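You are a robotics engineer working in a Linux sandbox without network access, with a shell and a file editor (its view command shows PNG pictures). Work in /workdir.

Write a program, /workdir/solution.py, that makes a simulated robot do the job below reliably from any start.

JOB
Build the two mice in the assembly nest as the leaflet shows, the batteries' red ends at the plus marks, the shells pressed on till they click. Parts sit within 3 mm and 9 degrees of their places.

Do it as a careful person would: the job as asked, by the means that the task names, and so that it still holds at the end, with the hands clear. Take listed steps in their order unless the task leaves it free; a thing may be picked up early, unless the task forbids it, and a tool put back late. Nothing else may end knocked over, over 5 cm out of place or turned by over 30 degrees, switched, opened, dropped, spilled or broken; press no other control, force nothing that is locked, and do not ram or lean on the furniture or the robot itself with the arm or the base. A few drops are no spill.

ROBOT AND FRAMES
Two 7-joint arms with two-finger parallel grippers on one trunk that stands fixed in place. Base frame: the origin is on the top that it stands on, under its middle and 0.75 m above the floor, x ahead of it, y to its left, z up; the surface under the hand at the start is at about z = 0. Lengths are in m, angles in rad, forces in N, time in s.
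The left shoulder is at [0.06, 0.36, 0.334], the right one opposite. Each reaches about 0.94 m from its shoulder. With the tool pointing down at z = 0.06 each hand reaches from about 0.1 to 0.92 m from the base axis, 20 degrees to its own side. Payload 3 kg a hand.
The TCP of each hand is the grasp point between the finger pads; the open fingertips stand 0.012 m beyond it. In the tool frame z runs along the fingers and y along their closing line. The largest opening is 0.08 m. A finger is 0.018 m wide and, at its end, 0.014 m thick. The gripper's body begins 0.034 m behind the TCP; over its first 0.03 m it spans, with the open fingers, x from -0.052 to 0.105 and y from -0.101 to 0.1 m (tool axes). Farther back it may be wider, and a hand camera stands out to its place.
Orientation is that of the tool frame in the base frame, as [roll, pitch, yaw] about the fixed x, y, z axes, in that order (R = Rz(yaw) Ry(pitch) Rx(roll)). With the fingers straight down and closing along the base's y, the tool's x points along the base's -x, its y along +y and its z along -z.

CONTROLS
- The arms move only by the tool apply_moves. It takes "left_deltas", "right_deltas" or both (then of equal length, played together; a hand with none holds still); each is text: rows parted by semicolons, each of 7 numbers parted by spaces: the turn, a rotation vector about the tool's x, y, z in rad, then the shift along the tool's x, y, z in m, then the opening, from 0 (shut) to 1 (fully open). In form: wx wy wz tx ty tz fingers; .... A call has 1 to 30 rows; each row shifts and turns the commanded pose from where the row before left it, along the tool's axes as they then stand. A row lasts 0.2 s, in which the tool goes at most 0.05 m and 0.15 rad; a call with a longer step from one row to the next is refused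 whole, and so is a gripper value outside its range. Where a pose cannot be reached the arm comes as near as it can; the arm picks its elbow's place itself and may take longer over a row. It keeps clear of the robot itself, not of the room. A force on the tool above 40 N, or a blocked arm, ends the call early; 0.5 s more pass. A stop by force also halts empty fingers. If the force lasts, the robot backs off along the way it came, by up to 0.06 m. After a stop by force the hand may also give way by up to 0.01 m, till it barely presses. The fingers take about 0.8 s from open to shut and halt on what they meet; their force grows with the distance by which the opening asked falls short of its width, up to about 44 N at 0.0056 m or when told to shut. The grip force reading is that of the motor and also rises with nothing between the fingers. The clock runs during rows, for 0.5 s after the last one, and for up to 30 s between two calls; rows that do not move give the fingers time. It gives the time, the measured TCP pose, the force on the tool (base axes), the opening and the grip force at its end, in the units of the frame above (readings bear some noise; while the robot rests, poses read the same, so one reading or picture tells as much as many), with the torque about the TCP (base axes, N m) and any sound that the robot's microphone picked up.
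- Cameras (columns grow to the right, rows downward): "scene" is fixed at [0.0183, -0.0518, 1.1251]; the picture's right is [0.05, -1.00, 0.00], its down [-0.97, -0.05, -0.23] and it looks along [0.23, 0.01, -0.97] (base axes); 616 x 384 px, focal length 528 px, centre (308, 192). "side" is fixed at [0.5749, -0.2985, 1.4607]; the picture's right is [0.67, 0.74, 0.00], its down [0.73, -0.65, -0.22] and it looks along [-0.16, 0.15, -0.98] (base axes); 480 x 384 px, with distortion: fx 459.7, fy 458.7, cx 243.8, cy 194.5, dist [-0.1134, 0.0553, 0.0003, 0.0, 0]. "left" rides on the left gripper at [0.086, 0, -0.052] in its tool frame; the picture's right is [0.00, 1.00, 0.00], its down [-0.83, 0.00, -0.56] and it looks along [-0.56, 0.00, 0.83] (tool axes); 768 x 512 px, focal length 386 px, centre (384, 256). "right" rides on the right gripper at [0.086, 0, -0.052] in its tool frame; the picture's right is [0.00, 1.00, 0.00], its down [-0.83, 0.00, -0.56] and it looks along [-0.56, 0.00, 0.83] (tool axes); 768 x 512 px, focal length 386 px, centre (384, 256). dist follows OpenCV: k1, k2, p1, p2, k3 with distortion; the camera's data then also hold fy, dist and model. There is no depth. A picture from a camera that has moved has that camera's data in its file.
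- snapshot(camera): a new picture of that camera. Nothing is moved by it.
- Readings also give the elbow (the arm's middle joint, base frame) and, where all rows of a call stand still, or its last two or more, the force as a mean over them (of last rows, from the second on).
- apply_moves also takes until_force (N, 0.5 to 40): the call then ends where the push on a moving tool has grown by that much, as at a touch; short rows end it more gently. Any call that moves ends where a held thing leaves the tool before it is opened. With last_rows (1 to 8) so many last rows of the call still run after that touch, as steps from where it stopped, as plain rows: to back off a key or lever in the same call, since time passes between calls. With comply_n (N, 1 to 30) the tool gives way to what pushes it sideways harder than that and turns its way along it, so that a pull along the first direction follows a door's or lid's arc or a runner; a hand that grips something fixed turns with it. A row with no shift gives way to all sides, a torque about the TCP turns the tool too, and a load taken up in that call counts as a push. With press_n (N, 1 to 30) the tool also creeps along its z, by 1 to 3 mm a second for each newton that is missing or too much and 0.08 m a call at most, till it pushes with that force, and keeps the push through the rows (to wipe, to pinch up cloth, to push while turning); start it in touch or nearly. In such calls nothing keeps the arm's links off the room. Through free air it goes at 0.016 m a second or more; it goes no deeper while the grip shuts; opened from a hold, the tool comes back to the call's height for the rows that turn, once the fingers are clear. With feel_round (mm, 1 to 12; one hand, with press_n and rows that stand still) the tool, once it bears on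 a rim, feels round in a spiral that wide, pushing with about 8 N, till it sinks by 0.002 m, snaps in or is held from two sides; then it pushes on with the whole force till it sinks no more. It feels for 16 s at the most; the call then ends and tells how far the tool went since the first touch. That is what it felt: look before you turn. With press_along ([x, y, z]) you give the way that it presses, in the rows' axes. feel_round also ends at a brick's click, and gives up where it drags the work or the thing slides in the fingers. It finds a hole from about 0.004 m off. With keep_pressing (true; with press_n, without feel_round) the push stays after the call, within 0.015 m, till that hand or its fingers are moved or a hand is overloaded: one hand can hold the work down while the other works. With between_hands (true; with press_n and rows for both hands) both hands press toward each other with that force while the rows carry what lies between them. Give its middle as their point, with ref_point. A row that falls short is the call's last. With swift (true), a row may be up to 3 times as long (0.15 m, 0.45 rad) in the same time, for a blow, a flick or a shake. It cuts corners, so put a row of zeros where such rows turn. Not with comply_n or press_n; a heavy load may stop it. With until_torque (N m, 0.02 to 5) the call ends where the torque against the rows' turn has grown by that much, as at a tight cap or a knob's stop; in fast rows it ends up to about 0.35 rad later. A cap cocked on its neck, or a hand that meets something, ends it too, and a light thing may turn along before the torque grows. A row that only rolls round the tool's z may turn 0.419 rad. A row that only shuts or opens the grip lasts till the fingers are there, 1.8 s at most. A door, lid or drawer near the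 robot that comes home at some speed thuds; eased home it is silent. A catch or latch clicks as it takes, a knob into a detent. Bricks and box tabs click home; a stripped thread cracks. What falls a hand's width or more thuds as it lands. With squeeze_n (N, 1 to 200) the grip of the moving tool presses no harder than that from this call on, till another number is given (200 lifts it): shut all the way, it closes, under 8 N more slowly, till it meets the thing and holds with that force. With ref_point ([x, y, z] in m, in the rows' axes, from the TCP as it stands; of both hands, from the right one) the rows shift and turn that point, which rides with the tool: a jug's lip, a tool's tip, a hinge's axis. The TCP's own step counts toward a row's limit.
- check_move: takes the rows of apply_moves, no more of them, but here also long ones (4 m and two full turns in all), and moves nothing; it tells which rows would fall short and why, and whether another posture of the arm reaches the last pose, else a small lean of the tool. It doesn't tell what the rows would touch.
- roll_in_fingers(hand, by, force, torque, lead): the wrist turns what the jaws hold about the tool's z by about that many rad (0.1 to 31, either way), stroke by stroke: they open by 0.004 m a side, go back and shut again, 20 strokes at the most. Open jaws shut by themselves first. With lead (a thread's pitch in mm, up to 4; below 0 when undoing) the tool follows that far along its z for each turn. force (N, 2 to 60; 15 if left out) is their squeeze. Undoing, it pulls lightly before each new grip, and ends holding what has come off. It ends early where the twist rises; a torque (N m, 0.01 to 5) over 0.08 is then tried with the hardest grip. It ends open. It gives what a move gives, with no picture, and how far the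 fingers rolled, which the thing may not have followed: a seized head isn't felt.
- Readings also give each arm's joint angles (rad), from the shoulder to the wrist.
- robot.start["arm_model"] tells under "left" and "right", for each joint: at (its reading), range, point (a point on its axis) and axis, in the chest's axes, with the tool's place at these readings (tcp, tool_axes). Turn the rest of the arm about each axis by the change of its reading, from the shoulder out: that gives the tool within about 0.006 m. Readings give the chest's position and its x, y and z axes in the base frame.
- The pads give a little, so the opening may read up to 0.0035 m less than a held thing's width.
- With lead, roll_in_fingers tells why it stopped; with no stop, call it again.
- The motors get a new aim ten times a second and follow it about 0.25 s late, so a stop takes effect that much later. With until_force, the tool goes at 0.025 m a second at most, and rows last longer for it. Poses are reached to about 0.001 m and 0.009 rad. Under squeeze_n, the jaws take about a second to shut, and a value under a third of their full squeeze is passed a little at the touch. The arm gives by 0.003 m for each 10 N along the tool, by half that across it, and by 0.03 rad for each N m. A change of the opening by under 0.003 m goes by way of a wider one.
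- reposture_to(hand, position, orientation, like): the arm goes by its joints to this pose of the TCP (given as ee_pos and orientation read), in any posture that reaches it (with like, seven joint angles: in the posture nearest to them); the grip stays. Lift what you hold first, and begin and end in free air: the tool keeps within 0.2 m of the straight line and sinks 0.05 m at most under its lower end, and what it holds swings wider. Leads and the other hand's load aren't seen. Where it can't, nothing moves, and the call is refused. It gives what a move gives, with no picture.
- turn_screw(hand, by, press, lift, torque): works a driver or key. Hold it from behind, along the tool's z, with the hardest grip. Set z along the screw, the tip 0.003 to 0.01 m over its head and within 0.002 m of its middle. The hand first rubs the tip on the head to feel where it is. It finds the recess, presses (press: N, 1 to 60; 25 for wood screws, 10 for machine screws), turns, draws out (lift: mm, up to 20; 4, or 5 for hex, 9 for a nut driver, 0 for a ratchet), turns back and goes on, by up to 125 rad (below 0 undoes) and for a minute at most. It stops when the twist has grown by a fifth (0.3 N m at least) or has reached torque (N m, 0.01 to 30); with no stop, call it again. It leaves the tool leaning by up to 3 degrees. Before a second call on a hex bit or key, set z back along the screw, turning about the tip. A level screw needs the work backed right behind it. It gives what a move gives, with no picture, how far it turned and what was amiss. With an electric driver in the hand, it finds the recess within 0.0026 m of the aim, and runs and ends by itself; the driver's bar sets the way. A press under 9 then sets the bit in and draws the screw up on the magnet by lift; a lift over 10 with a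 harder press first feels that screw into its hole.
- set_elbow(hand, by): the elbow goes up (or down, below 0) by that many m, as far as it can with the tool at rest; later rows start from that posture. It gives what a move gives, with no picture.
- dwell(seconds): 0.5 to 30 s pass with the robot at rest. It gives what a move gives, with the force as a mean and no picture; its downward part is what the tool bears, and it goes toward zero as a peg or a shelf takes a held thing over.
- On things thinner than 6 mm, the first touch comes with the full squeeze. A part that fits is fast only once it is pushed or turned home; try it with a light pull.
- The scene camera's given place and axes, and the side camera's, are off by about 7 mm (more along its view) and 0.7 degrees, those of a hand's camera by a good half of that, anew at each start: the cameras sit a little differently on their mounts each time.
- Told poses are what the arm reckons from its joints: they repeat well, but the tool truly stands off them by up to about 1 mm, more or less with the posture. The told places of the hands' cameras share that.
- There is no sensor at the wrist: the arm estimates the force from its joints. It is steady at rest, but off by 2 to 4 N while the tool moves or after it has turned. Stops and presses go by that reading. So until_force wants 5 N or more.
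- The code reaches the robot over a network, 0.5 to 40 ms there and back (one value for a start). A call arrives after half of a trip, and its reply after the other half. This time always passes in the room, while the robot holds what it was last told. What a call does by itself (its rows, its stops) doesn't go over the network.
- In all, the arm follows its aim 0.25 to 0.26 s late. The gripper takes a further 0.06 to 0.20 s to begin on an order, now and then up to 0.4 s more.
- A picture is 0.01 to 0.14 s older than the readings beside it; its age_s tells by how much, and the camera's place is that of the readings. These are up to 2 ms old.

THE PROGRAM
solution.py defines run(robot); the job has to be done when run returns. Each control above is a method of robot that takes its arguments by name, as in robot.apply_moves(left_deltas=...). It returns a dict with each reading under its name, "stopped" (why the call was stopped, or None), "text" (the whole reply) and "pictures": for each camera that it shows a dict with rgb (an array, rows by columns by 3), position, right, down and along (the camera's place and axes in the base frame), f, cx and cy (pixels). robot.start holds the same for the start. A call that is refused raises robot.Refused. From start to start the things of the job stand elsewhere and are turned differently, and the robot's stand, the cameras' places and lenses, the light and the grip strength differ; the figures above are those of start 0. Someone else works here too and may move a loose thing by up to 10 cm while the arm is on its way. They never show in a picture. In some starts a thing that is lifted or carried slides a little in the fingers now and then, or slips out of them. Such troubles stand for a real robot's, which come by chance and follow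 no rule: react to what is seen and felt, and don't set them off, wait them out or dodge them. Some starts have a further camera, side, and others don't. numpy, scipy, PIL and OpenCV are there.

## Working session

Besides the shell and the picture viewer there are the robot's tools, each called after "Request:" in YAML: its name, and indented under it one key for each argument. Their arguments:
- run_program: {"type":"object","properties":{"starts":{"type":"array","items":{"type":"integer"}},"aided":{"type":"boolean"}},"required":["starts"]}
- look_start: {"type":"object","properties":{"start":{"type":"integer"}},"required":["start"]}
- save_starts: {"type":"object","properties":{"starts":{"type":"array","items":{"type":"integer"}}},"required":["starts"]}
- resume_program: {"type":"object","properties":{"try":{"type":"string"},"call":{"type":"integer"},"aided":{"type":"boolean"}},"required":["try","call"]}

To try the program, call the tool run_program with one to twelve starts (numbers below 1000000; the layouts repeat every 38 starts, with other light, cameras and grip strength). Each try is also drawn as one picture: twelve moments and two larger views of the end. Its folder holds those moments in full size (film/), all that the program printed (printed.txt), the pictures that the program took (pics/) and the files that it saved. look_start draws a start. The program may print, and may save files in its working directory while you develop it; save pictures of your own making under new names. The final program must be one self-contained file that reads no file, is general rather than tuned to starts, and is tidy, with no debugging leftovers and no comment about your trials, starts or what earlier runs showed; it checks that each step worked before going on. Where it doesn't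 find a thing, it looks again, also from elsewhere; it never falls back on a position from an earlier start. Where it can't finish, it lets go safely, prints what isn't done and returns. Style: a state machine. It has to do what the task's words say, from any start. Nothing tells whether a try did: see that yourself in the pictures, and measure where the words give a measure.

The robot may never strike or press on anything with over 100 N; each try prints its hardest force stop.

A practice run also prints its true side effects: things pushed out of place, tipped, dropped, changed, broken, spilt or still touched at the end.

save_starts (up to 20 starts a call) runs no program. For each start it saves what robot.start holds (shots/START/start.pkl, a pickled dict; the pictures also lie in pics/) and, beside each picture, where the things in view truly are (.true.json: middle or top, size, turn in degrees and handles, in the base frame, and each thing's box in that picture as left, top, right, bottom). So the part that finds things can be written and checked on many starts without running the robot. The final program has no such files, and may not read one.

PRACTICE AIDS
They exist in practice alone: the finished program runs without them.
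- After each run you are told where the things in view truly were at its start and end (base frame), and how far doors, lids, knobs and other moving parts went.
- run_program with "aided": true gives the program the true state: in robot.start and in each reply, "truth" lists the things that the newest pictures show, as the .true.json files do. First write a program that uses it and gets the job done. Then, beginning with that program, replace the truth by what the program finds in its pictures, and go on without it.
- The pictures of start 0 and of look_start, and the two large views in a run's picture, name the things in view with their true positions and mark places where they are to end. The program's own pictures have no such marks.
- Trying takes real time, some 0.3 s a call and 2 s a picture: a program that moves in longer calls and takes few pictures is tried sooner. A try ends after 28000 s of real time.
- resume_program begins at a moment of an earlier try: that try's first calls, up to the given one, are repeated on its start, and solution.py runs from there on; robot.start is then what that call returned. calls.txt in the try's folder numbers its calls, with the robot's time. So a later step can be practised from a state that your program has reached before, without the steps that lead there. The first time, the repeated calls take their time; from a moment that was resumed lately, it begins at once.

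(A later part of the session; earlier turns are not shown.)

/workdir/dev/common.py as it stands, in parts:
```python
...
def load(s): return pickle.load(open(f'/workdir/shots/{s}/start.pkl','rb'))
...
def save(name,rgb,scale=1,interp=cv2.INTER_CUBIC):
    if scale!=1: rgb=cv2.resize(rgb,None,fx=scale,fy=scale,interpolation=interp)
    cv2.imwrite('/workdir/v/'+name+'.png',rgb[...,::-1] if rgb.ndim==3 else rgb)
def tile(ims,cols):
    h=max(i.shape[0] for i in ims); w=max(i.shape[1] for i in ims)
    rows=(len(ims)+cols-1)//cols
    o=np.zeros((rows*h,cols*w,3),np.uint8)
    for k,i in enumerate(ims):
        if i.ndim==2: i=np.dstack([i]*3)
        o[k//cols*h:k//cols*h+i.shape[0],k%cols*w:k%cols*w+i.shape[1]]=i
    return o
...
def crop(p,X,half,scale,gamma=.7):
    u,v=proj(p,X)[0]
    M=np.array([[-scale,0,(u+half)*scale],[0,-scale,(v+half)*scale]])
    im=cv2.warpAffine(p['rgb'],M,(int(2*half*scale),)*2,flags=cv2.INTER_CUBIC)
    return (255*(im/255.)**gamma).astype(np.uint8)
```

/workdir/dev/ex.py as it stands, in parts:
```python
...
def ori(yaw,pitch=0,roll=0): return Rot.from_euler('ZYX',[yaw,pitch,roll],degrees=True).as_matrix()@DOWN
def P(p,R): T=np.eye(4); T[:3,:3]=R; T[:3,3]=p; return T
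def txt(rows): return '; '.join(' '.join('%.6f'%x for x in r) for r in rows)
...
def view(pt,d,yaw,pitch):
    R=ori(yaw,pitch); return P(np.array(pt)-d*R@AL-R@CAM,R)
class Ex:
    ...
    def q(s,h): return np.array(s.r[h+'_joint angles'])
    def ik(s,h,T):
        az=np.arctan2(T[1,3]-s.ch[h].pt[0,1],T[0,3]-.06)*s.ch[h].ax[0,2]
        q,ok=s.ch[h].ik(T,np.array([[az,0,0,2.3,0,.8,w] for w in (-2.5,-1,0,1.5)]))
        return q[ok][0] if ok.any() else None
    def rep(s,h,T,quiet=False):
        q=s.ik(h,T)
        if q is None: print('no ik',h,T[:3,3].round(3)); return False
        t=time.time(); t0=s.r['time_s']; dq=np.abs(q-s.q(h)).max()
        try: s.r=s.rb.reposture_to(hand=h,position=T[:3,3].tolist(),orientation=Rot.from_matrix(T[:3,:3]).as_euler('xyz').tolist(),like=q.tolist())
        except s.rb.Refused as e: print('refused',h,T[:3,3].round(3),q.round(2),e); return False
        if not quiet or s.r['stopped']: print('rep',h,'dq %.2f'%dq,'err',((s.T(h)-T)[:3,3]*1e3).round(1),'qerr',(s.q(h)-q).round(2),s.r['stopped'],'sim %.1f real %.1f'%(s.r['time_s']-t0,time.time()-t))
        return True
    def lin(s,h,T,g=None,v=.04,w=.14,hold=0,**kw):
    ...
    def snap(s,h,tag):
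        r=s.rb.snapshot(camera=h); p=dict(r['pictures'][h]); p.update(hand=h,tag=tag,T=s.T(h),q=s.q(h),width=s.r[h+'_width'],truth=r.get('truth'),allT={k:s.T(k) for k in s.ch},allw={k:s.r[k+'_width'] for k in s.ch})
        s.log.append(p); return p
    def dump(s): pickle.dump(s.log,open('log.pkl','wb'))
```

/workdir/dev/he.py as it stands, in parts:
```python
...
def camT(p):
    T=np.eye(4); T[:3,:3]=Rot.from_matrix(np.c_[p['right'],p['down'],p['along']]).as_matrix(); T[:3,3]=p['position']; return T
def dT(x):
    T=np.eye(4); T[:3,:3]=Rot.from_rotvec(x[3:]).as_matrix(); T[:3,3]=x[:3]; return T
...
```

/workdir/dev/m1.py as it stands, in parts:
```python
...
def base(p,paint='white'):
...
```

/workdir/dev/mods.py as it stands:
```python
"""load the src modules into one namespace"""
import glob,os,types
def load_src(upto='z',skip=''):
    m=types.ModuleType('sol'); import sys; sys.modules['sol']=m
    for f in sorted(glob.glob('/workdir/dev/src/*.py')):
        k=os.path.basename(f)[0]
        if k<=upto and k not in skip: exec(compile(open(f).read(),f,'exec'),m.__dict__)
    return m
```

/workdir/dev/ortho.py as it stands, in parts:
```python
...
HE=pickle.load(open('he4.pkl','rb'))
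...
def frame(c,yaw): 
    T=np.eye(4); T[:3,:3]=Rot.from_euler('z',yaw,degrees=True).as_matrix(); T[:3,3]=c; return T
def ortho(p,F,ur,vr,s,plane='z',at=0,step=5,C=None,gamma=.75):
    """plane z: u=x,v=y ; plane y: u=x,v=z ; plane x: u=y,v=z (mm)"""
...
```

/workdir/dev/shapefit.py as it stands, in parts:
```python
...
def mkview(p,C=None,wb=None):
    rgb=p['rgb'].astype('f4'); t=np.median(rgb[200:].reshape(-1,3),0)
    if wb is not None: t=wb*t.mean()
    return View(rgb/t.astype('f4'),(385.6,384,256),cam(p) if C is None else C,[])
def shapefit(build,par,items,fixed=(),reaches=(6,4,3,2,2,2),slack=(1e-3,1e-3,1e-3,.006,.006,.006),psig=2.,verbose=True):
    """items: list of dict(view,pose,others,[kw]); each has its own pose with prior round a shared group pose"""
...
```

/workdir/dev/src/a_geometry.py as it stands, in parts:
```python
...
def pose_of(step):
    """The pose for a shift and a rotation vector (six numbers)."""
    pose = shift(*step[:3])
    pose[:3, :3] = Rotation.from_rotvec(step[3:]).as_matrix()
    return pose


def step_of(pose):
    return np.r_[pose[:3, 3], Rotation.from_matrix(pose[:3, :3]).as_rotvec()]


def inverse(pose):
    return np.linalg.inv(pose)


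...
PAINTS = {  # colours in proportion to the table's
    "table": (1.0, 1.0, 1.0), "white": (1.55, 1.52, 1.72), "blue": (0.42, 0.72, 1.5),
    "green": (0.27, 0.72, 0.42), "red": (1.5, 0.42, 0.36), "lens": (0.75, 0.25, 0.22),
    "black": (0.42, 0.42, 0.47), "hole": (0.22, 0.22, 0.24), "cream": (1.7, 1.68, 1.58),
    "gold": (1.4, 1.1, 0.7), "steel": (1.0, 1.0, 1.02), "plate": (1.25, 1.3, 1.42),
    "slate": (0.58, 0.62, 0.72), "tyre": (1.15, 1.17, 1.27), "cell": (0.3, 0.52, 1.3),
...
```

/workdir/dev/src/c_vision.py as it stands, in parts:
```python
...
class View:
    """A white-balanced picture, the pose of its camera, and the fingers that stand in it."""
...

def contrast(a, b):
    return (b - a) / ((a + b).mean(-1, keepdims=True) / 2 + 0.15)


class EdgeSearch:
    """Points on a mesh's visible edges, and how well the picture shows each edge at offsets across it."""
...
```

View /workdir/v/a.png

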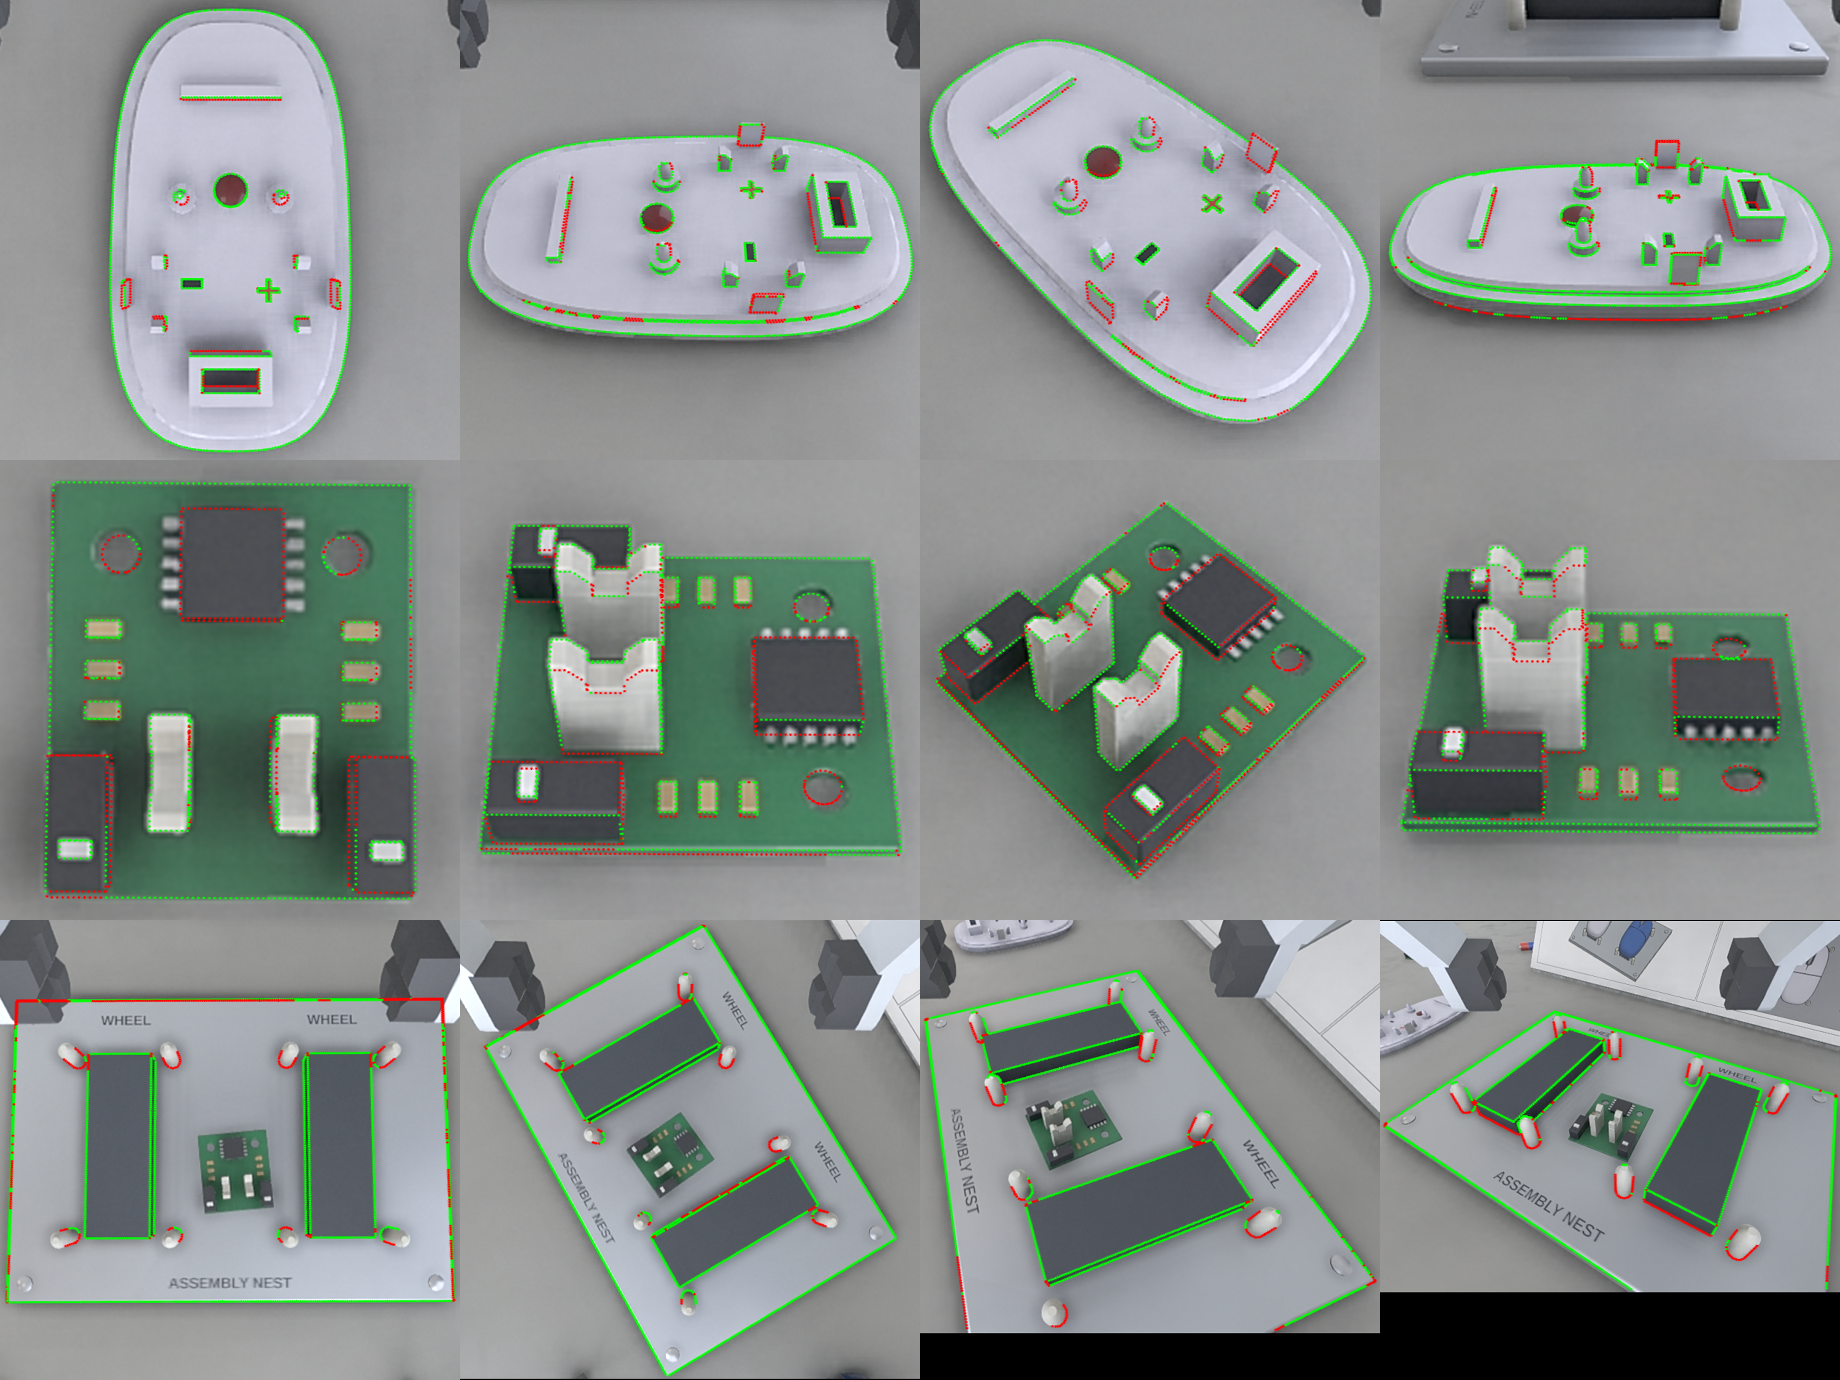

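```bash
cd /workdir
cat > solution.py <<'E'
import sys; sys.path.insert(0,'/workdir/dev')
from ex import *
def run(robot):
    x=Ex(robot)
    def up(h,z=.16):
        T=x.T(h)
        if T[2,3]<z: T[2,3]=z; x.lin(h,T)
    def orbit(h,tag,pt,views):
        for d,yaw,pitch in views:
            T=view(pt,d,yaw,pitch); U=T.copy(); U[2,3]=max(.12,T[2,3])
            if x.ik(h,T) is None: print('skip',tag,d,yaw,pitch); continue
            up(h,.12)
            if x.rep(h,U,True):
                e=x.lin(h,T,hold=2); x.snap(h,tag)
    x.rep('left',P([.40,.36,.40],ori(0)),True); x.rep('right',P([.40,-.36,.40],ori(0)),True)
    # look at the left hand and arm
    x.rep('right',view([.38,.10,.33],.35,90,-50),True)
    for yaw in (0,-90):
        x.rep('left',P([.38,.13,.25],ori(yaw)),True); x.snap('right','hand')
    x.rep('left',P([.35,.58,.42],ori(37)),True); x.snap('right','arm')
    h='right'
    x.rep(h,view([.05,.1,.1],.4,120,-10),True); x.snap(h,'post')
    x.rep(h,view([.0,.0,.1],.35,170,0),True); x.snap(h,'post')
    x.rep(h,P([.3,0,.2],ori(60)),True)
    orbit(h,'wheel',[.185,.135,.026],[(.13,97,30),(.125,97,0),(.125,7,0),(.125,50,0),(.125,140,0),(.14,97,-15),(.14,7,-10)])
    orbit(h,'rx',[.257,.092,.01],[(.13,69,30),(.125,69,0),(.125,159,0),(.125,-21,0),(.125,20,0),(.125,115,0),(.15,69,-15)])
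    orbit(h,'wshell',[.334,.269,.015],[(.15,46,30),(.14,46,0),(.14,136,0),(.14,-44,0),(.14,0,0),(.14,90,0),(.17,46,-15)])
    up(h,.2)
    # positioning
    T=P([.36,-.115,.07],ori(0)); U=T.copy(); U[2,3]=.15; x.rep(h,U,True); x.lin(h,T,hold=2)
    rng=np.random.default_rng(0); rec=[]
    def step(d,w=(0,0,0),hold=0,n=1):
        rows=[[*np.array(w)/n,*np.array(d)*1e-3/n,1]]*n+[[0]*6+[1]]*hold
        x.r=robot.apply_moves(right_deltas=txt(rows)); rec.append((np.array(d),np.array(w),hold,x.T(h),x.q(h),x.r['right_force']))
    step((0,0,0))
    for ax in range(3):
        for sg in (1,-1):
            for k in range(8): d=np.zeros(3); d[ax]=.4*sg; step(d)
    for k in range(30): step(rng.normal(0,1.5,3))
    for k in range(10): step(rng.normal(0,1.5,3),hold=5)
    for k in range(10): step((0,0,-8),n=2); step((0,0,8),n=4)
    pickle.dump(rec,open('rec.pkl','wb'))
    up(h,.2); x.dump()
E
```

```text
(no output)
```

Request:
run_program:
  starts: [0]

```text
start 0: the program ran to its end; ended at 214 s after 203 calls; force stops 0; side effects: none; picture: runs/006_start0/film.png
truly, at the start (base frame, m): white mouse base middle [0.372, 0.159, 0.008], turned -90.0 degrees; circuit board middle [0.494, 0.323, 0.009], turned 12.0 degrees; scroll wheel middle [0.185, 0.135, 0.026], turned -83.0 degrees; red-tipped battery middle [0.59, 0.208, 0.005], turned 135.0 degrees; small receiver middle [0.257, 0.092, 0.009], turned 69.0 degrees; blue mouse base middle [0.151, -0.046, 0.008], turned 172.0 degrees; circuit board middle [0.352, -0.063, 0.017], turned 95.0 degrees; scroll wheel middle [0.202, -0.278, 0.026], turned -93.0 degrees; red-tipped battery middle [0.457, -0.506, 0.005], turned -18.0 degrees; small receiver middle [0.235, -0.154, 0.009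], turned -171.0 degrees; white button shell middle [0.334, 0.269, 0.015], turned 136.0 degrees; white battery cover middle [0.372, 0.398, 0.015], turned -150.0 degrees; blue button shell middle [0.365, -0.253, 0.015], turned -14.0 degrees; blue battery cover middle [0.214, -0.473, 0.015], turned 1.0 degrees; leaflet middle [0.613, -0.057, 0.133], turned -92.0 degrees; guide bridge middle [0.465, 0.54, 0.006], turned -87.0 degrees
truly, at the end (base frame, m): white mouse base middle [0.372, 0.159, 0.008], turned -90.0 degrees; circuit board middle [0.494, 0.323, 0.009], turned 12.0 degrees; scroll wheel middle [0.185, 0.135, 0.026], turned -83.0 degrees; red-tipped battery middle [0.59, 0.208, 0.005], turned 135.0 degrees; small receiver middle [0.257, 0.092, 0.009], turned 69.0 degrees; blue mouse base middle [0.151, -0.046, 0.008], turned 172.0 degrees; circuit board middle [0.352, -0.063, 0.017], turned 95.0 degrees; scroll wheel middle [0.202, -0.278, 0.026], turned -93.0 degrees; red-tipped battery middle [0.457, -0.506, 0.005], turned -18.0 degrees; small receiver middle [0.235, -0.154, 0.009], turned -171.0 degrees; white button shell middle [0.334, 0.269, 0.015], turned 136.0 degrees; white battery cover middle [0.372, 0.398, 0.015], turned -150.0 degrees; blue button shell middle [0.365, -0.253, 0.015], turned -14.0 degrees; blue battery cover middle [0.214, -0.473, 0.015], turned 1.0 degrees; leaflet middle [0.613, -0.057, 0.133], turned -92.0 degrees; parts holder middle [0.201, -0.278, 0.014], turned -93.0 degrees
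refused right [0.18  0.174 0.12 ] [ 1.4   0.57  0.    1.79 -0.15  1.29 -0.22] it found no way there; nothing moved
skip wshell 0.15 46 30
```

```bash
cd /workdir/dev; python3 -c "
from ortho import *
np.set_printoptions(suppress=True,linewidth=200)
rec=pickle.load(open('../runs/006_start0/rec.pkl','rb'))
T0=rec[0][3]; c=np.zeros(3)
for i,(d,w,hold,T,q,f) in enumerate(rec):
    c=c+d; m=(np.linalg.inv(T0)@T)
    if i<33 and i%1==0 or 49<=i<62 or 79<=i<84 or 89<=i<97: print(i,'cmd',c.round(1),'err',(m[:3,3]*1e3-c).round(1),(Rot.from_matrix(m[:3,:3]).as_rotvec()*1e3).round(0),f)
E=[];c=0
for r in rec: c=c+r[0]; E.append((np.linalg.inv(T0)@r[3])[:3,3]*1e3-c)
E=np.array(E); print(E[49:79].mean(0),E[49:79].std(0),E[79:89].mean(0),E[79:89].std(0),E[89::2].std(0),E[90::2].std(0))
L=log(6); S=lambda t:[p for p in L if p['tag']==t]
a=tile([cv2.resize(p['rgb'][::-1,::-1],None,fx=.8,fy=.8,interpolation=cv2.INTER_AREA) for p in S('hand')+S('post')[:1]],3)
b=tile([crop(p,[.185,.135,.026],55,2.79) for p in S('wheel')[:6]]+[crop(p,[.257,.092,.009],45,3.41) for p in S('rx')[:7] if p is not S('rx')[4]],6)
save('a',np.vstack([a[:,:1836],b[:,:1836]]))
"
```

```text
0 cmd [0. 0. 0.] err [0. 0. 0.] [0. 0. 0.] [0.6, -1.2, 0.0]
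1 cmd [0.4 0.  0. ] err [-0.4  0.   0. ] [0. 0. 0.] [0.5, -1.1, 0.2]
2 cmd [0.8 0.  0. ] err [-0.8  0.   0. ] [0. 0. 0.] [0.5, -1.3, 0.0]
3 cmd [1.2 0.  0. ] err [-0.4 -0.2  0.2] [0. 0. 0.] [0.5, -1.6, -0.2]
4 cmd [1.6 0.  0. ] err [-0.9 -0.2  0.2] [0. 0. 0.] [0.5, -1.6, -0.1]
5 cmd [2. 0. 0.] err [-0.2 -0.3 -0.1] [0. 0. 0.] [0.9, -1.2, 0.2]
6 cmd [2.4 0.  0. ] err [-0.7 -0.2 -0.2] [0. 0. 0.] [1.0, -1.0, 0.3]
7 cmd [2.8 0.  0. ] err [-1.1 -0.2 -0.2] [0. 0. 0.] [1.0, -1.0, 0.3]
8 cmd [3.2 0.  0. ] err [-0.4 -0.1  0. ] [0. 0. 0.] [0.7, -0.9, 1.2]
9 cmd [2.8 0.  0. ] err [ 0.  -0.2  0. ] [0. 0. 0.] [0.6, -0.7, 1.1]
10 cmd [2.4 0.  0. ] err [-0.6 -0.4  0. ] [0. 0. 0.] [-0.1, -0.3, 1.0]
11 cmd [2. 0. 0.] err [-0.2 -0.3  0. ] [0. 0. 0.] [0.0, -0.2, 1.0]
12 cmd [1.6 0.  0. ] err [-0.7  0.   0.2] [0. 0. 0.] [-0.5, 0.0, 0.4]
13 cmd [1.2 0.  0. ] err [-0.2  0.   0.3] [0. 0. 0.] [-0.8, 0.0, 0.6]
14 cmd [0.8 0.  0. ] err [-0.6 -0.2  0.1] [-0.  0.  2.] [-0.2, -0.6, 0.1]
15 cmd [0.4 0.  0. ] err [-0.  0.  0.] [0. 0. 0.] [0.0, -0.5, 0.4]
16 cmd [0. 0. 0.] err [-0.7  0.2  0.1] [0. 0. 0.] [-0.3, -0.3, -0.2]
17 cmd [0.  0.4 0. ] err [-0.6 -0.2  0.2] [0. 0. 0.] [-0.3, -0.2, -0.1]
18 cmd [0.  0.8 0. ] err [-0.6  0.3  0.2] [0. 0. 0.] [-0.6, 0.0, 0.1]
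19 cmd [0.  1.2 0. ] err [-0.6 -0.2  0.2] [0. 0. 0.] [-0.4, -0.1, 0.1]
20 cmd [0.  1.6 0. ] err [-0.4  0.7  0.2] [0. 0. 0.] [0.2, -0.1, 0.1]
21 cmd [0. 2. 0.] err [-0.4  0.2  0.3] [0. 0. 0.] [0.2, -0.1, 0.0]
22 cmd [0.  2.4 0. ] err [-0.4 -0.2  0.3] [0. 0. 0.] [0.2, -0.1, 0.1]
23 cmd [0.  2.8 0. ] err [-0.4  0.3  0.1] [0. 0. 0.] [0.3, 0.0, 0.2]
24 cmd [0.  3.2 0. ] err [-0.4 -0.2  0.1] [0. 0. 0.] [0.1, -0.2, 0.1]
25 cmd [0.  2.8 0. ] err [-0.4  0.2  0.1] [0. 0. 0.] [0.2, -0.1, 0.0]
26 cmd [0.  2.4 0. ] err [-0.4  0.6  0.1] [0. 0. 0.] [0.3, 0.0, 0.0]
27 cmd [0. 2. 0.] err [-0.4 -0.1  0.3] [-1.  0.  0.] [-0.3, 0.1, 0.0]
28 cmd [0.  1.6 0. ] err [-0.4  0.4  0.3] [0. 0. 0.] [-0.3, 0.2, 0.1]
29 cmd [0.  1.2 0. ] err [-0.6 -0.3  0.5] [0. 0. 0.] [0.1, 0.5, 0.2]
30 cmd [0.  0.8 0. ] err [-0.6  0.3  0.4] [0. 0. 0.] [-0.1, 0.5, 0.2]
31 cmd [0.  0.4 0. ] err [-0.6  0.6  0.5] [0. 0. 0.] [-0.1, 0.6, 0.3]
32 cmd [0. 0. 0.] err [-0.6 -0.   0.4] [0. 0. 0.] [0.1, 0.8, 0.6]
49 cmd [ 0.2 -0.2  1. ] err [-0.6  0.3  0.3] [0. 0. 0.] [-0.1, 0.0, 0.0]
50 cmd [ 0.3 -1.   1.5] err [-0.9  0.2 -0.1] [-1.  0.  0.] [-0.4, 0.5, 0.0]
51 cmd [2.3 0.4 0.4] err [ 0.1  0.5 -0.2] [0. 0. 0.] [-0.5, -0.1, 0.4]
52 cmd [ 0.4 -0.5  0.5] err [-0.4  0.5  0.1] [0. 0. 0.] [-0.5, 0.1, 0.3]
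53 cmd [-3.1 -0.8 -1.4] err [-1.2  0.1  0.4] [-1.  0.  0.] [0.3, 0.3, 0.6]
54 cmd [-4.2 -1.7 -1.8] err [-0.5  0.2 -0.1] [-1.  0.  0.] [0.1, 0.5, 1.2]
55 cmd [-3.6 -0.1 -2. ] err [-1.  -0.2  0.3] [0. 0. 0.] [0.7, 0.7, 1.4]
56 cmd [-1.5 -1.1 -1.5] err [ 0.   0.7 -0.1] [0. 0. 0.] [0.8, 0.6, 1.1]
57 cmd [-0.2 -1.  -2.6] err [-0.5  0.4 -0.1] [-1.  0.  0.] [1.1, 0.6, 0.8]
58 cmd [-1.5 -1.6 -2.3] err [-0.6  0.  -0.2] [-1.  0.  0.] [1.1, 0.0, 0.8]
59 cmd [-3.1 -2.  -2.5] err [-0.4  0.8 -0.3] [-1.  0.  0.] [0.4, -0.6, 0.8]
60 cmd [-2.2 -1.6 -2. ] err [-0.   0.   0.5] [0. 0. 0.] [1.2, -0.1, 1.1]
61 cmd [-3.2 -1.8 -0.8] err [-0.2  0.4  0.3] [0. 0. 0.] [0.2, 0.0, 1.2]
79 cmd [-3.5  3.9 15.7] err [-0.1  0.1 -0.2] [0. 0. 0.] [0.8, -0.2, 0.9]
80 cmd [-4.6  4.3 17.2] err [-0.1  0.2 -0.3] [0. 0. 0.] [0.0, -0.5, 1.6]
81 cmd [-4.4  3.4 15.2] err [-0.5  0.  -0.1] [0. 0. 0.] [0.2, 0.5, 1.4]
82 cmd [-6.5  4.2 16.7] err [-0.1  0.3  0.3] [0. 0. 0.] [-0.4, 0.0, 1.5]
83 cmd [-6.7  2.6 18. ] err [-0.2  0.1  0.1] [0. 0. 0.] [-0.6, 0.4, 1.5]
89 cmd [-9.7  2.1 14.3] err [-0.2  0.5  0.2] [0. 0. 0.] [0.1, 0.2, 0.2]
90 cmd [-9.7  2.1 22.3] err [-0.4  0.8  0.4] [0. 0. 0.] [0.7, 0.0, 2.1]
91 cmd [-9.7  2.1 14.3] err [-0.4  0.6 -0.5] [0. 0. 0.] [0.9, 0.1, 0.7]
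92 cmd [-9.7  2.1 22.3] err [-0.7  0.7  0. ] [0. 0. 0.] [-0.3, 1.6, 0.4]
93 cmd [-9.7  2.1 14.3] err [-0.3  0.8 -0.4] [-1.  0.  0.] [0.5, 0.9, -0.3]
94 cmd [-9.7  2.1 22.3] err [-0.7  0.7 -0.1] [0. 0. 0.] [0.7, 0.4, 1.0]
95 cmd [-9.7  2.1 14.3] err [-0.4  0.7 -0.3] [0. 0. 0.] [1.5, 0.6, -0.1]
96 cmd [-9.7  2.1 22.3] err [-0.7  0.6 -0.1] [-1.  0.  0.] [1.3, 1.2, 0.5]
[-0.50672904  0.31352543  0.03993698] [0.32215291 0.25153222 0.28396489] [-0.3254641   0.24085604 -0.12909817] [0.20780893 0.18250738 0.24525633] [0.14704958 0.17185208 0.24009016] [0.22118983 0.20018317 0.25199555]
```

View /workdir/v/a.png

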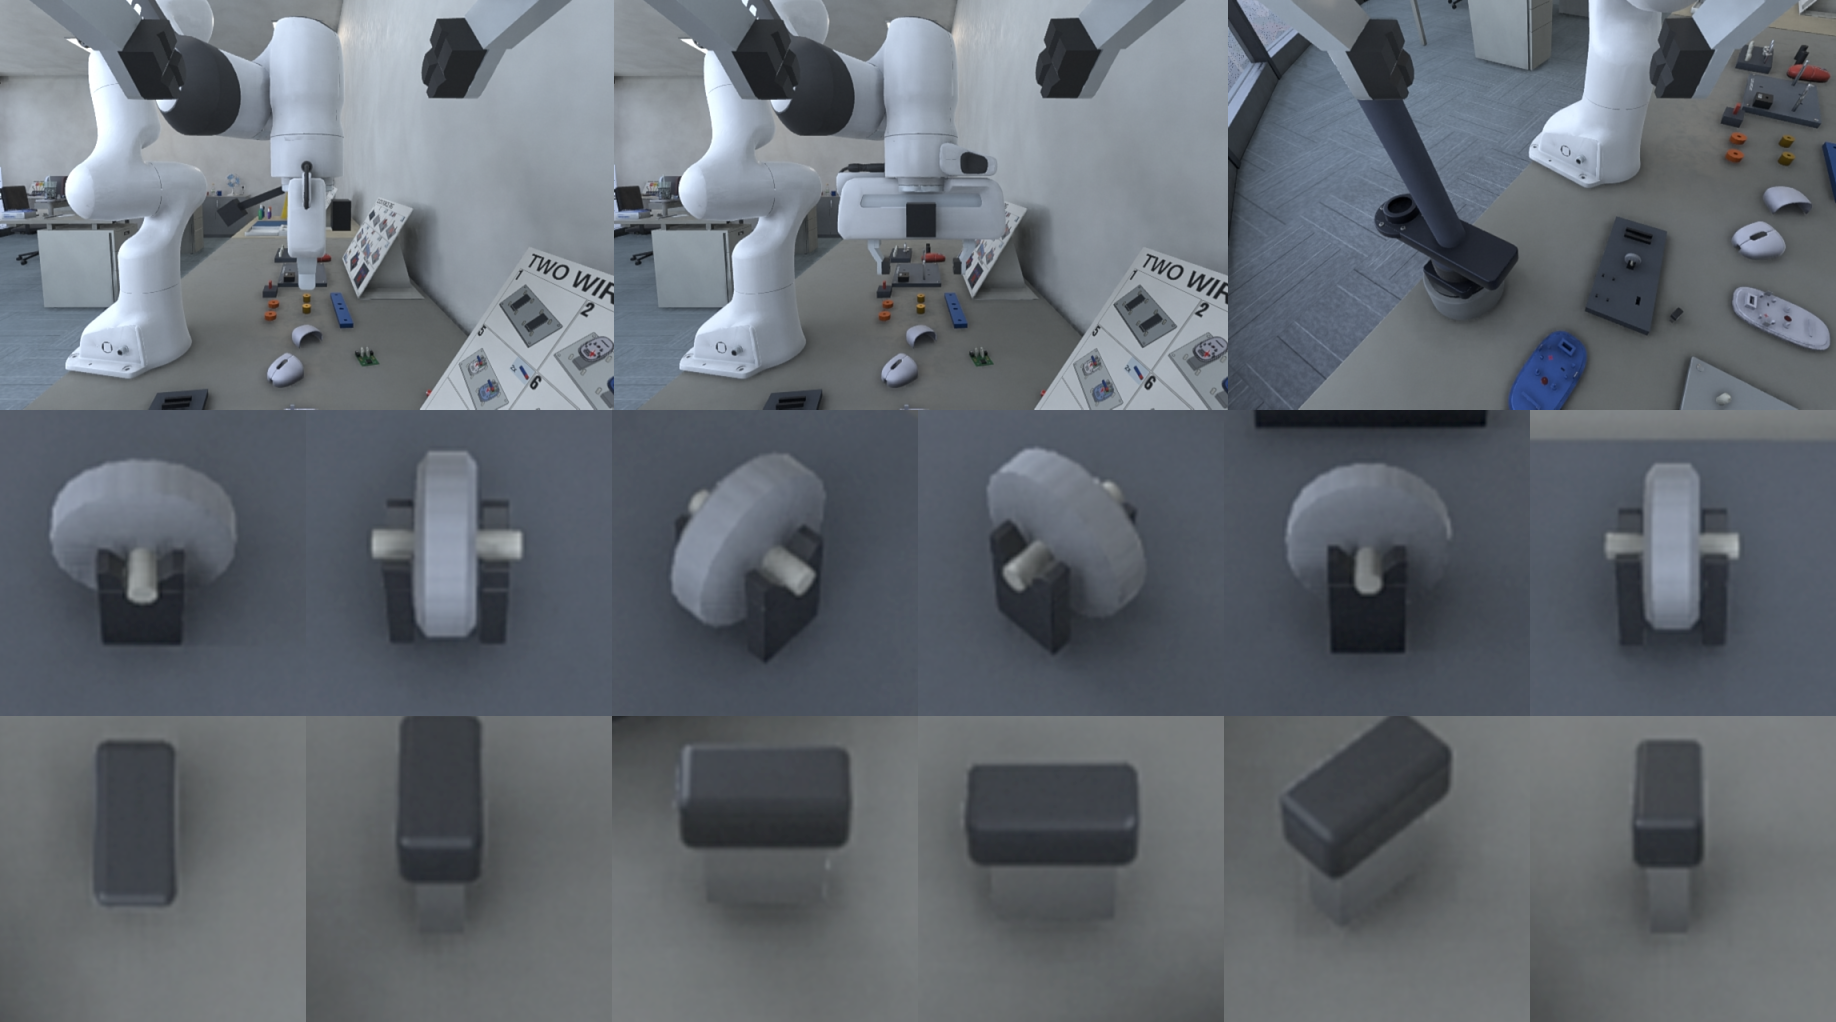

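```bash
cd /workdir
cd dev; python3 - <<'E'
import re
s=open('src/c_vision.py').read()
s=s.replace('''def contrast(a, b):
    return (b - a) / ((a + b).mean(-1, keepdims=True) / 2 + 0.15)
''','''def contrast(a, b):
    """The step from colour a to colour b as a camera shows it, which blurs hue more than brightness."""
    step = (b - a) / ((a + b).mean(-1, keepdims=True) / 2 + 0.15)
    return 0.55 * step + 0.45 * (step @ (0.3, 0.59, 0.11))[..., None]
''')
open('src/c_vision.py','w').write(s)
s=open('src/a_geometry.py').read()
s=s.replace('"white": (1.55, 1.52, 1.72)','"white": (1.5, 1.5, 1.68)').replace('"green": (0.27, 0.72, 0.42)','"green": (0.32, 0.66, 0.45)').replace('"black": (0.42, 0.42, 0.47)','"black": (0.42, 0.44, 0.49)').replace('"cream": (1.7, 1.68, 1.58)','"cream": (1.6, 1.6, 1.55)').replace('"gold": (1.4, 1.1, 0.7)','"gold": (1.2, 1.05, 0.72)').replace('"plate": (1.25, 1.3, 1.42)','"plate": (1.2, 1.25, 1.34)').replace('"lens": (0.75, 0.25, 0.22)','"lens": (0.68, 0.3, 0.3)')
open('src/a_geometry.py','w').write(s)
E
cat > m2.py <<'E'
from m1 import *
import ortho
np.set_printoptions(suppress=True,linewidth=200)
PN={'ox':0, 'l':159.6, 'w':229.6, 'y':55.0, 'pl':91.8, 'pw':31.7, 'pz':19.6, 'fx':45.802, 'fy':25.019, 'bx':-45.885, 'by':26.416, 'r':4.018, 'z1':24.471, 'r2':1.681, 'z2':27.811}
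NOM=np.eye(4); NOM[:3,:3]=Rotation.from_matrix(np.array([[0,-.828,-.5607],[1,0,0],[0,-.5607,.828]])).as_matrix(); NOM[:3,3]=[.086,0,-.052]
wb={h:(lambda t:t/t.mean())(np.median([p for p in T('fingers') if p['hand']==h][0]['rgb'][200:].reshape(-1,3),0)) for h in ('left','right')}
mk=lambda p:mkview(p,wb=wb[p['hand']])
if __name__=='__main__':
    it=[dict(view=mk(p),pose=frame([.364,-.0596,0],0),group=p['hand']) for p in T('nest')]
    par,G=shapefit(nest,PN,it,fixed=('y','ox'),slack=(3e-3,)*3+(.02,)*3)
    for mode in ('tcp','cam'):
      for h in ('left','right'):
        A=[(camT(p) if mode=='cam' else p['T']@NOM,inverse(i['view'].pose)@i['pose']) for p,i in zip(T('nest'),it) if p['hand']==h]
        def res(x): return np.concatenate([step_of(inverse(G[h]@pose_of(x[6:12]))@a@pose_of(x[:6])@b)*[1e3,1e3,1e3,100,100,100] for a,b in A])
        r=least_squares(res,np.r_[HE[h],np.zeros(6)]); x=r.x
        print(mode,h,(x[:3]*1e3).round(2),np.degrees(x[3:6]).round(3),'rms',r.fun.reshape(-1,6).std(0).round(2),'nest',(step_of(G[h]@pose_of(x[6:12]))*1e3).round(2))
        if mode=='cam': HE[h]=x[:6]
    pickle.dump(HE,open('he4.pkl','wb'))
    ims=[]
    for p in (T('fingers')[0],T('fingers')[5]):
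        C=NOM@dT(HE[p['hand']]); ims+=[ortho.ortho(p,np.eye(4),(20,75),(-45,20),8,'x',9,C=C,gamma=.5),ortho.ortho(p,np.eye(4),(-25,25),(-45,20),8,'y',40,C=C,gamma=.5)]
    save('a',tile(ims,4))
E
python3 m2.py
```

```text
{'ox':0.000, 'l':159.111, 'w':228.996, 'y':55.000, 'pl':91.613, 'pw':31.622, 'pz':19.231, 'fx':45.747, 'fy':24.983, 'bx':-45.784, 'by':26.371, 'r':4.034, 'z1':24.377, 'r2':1.533, 'z2':27.850}
loose: []
group left [363.4 -59.8   0.8] [0.07 0.05 0.02]
group right [363.9 -59.3   0.1] [ 0.02  0.06 -0.  ]
rms/inl 0.27/0.54 0.22/0.61 0.20/0.65 0.20/0.63 0.19/0.66 0.19/0.69 0.21/0.62 0.29/0.55 0.22/0.55 0.24/0.60 0.19/0.66 0.23/0.63 0.19/0.67 0.20/0.63 0.23/0.65
tcp left [ 0.6   3.89 -3.6 ] [-0.12  -0.053  0.028] rms [0.18 0.11 0.05 0.08 0.07 0.08] nest [364.67 -60.06   0.33   1.25  -0.53   0.91]
tcp right [-1.53 -3.33 -0.4 ] [-0.049  0.231  0.216] rms [0.06 0.12 0.14 0.11 0.11 0.06] nest [364.97 -59.94   0.31   1.07  -0.55  -1.33]
cam left [ 0.51  4.23 -3.52] [ 0.004 -0.03  -0.049] rms [0.12 0.03 0.09 0.06 0.07 0.03] nest [363.42 -59.78   0.49   0.83   0.99   2.55]
cam right [-1.55 -3.08 -0.24] [0.045 0.218 0.217] rms [0.09 0.1  0.14 0.14 0.11 0.04] nest [363.97 -59.35  -0.21   0.36   0.97  -1.04]
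```

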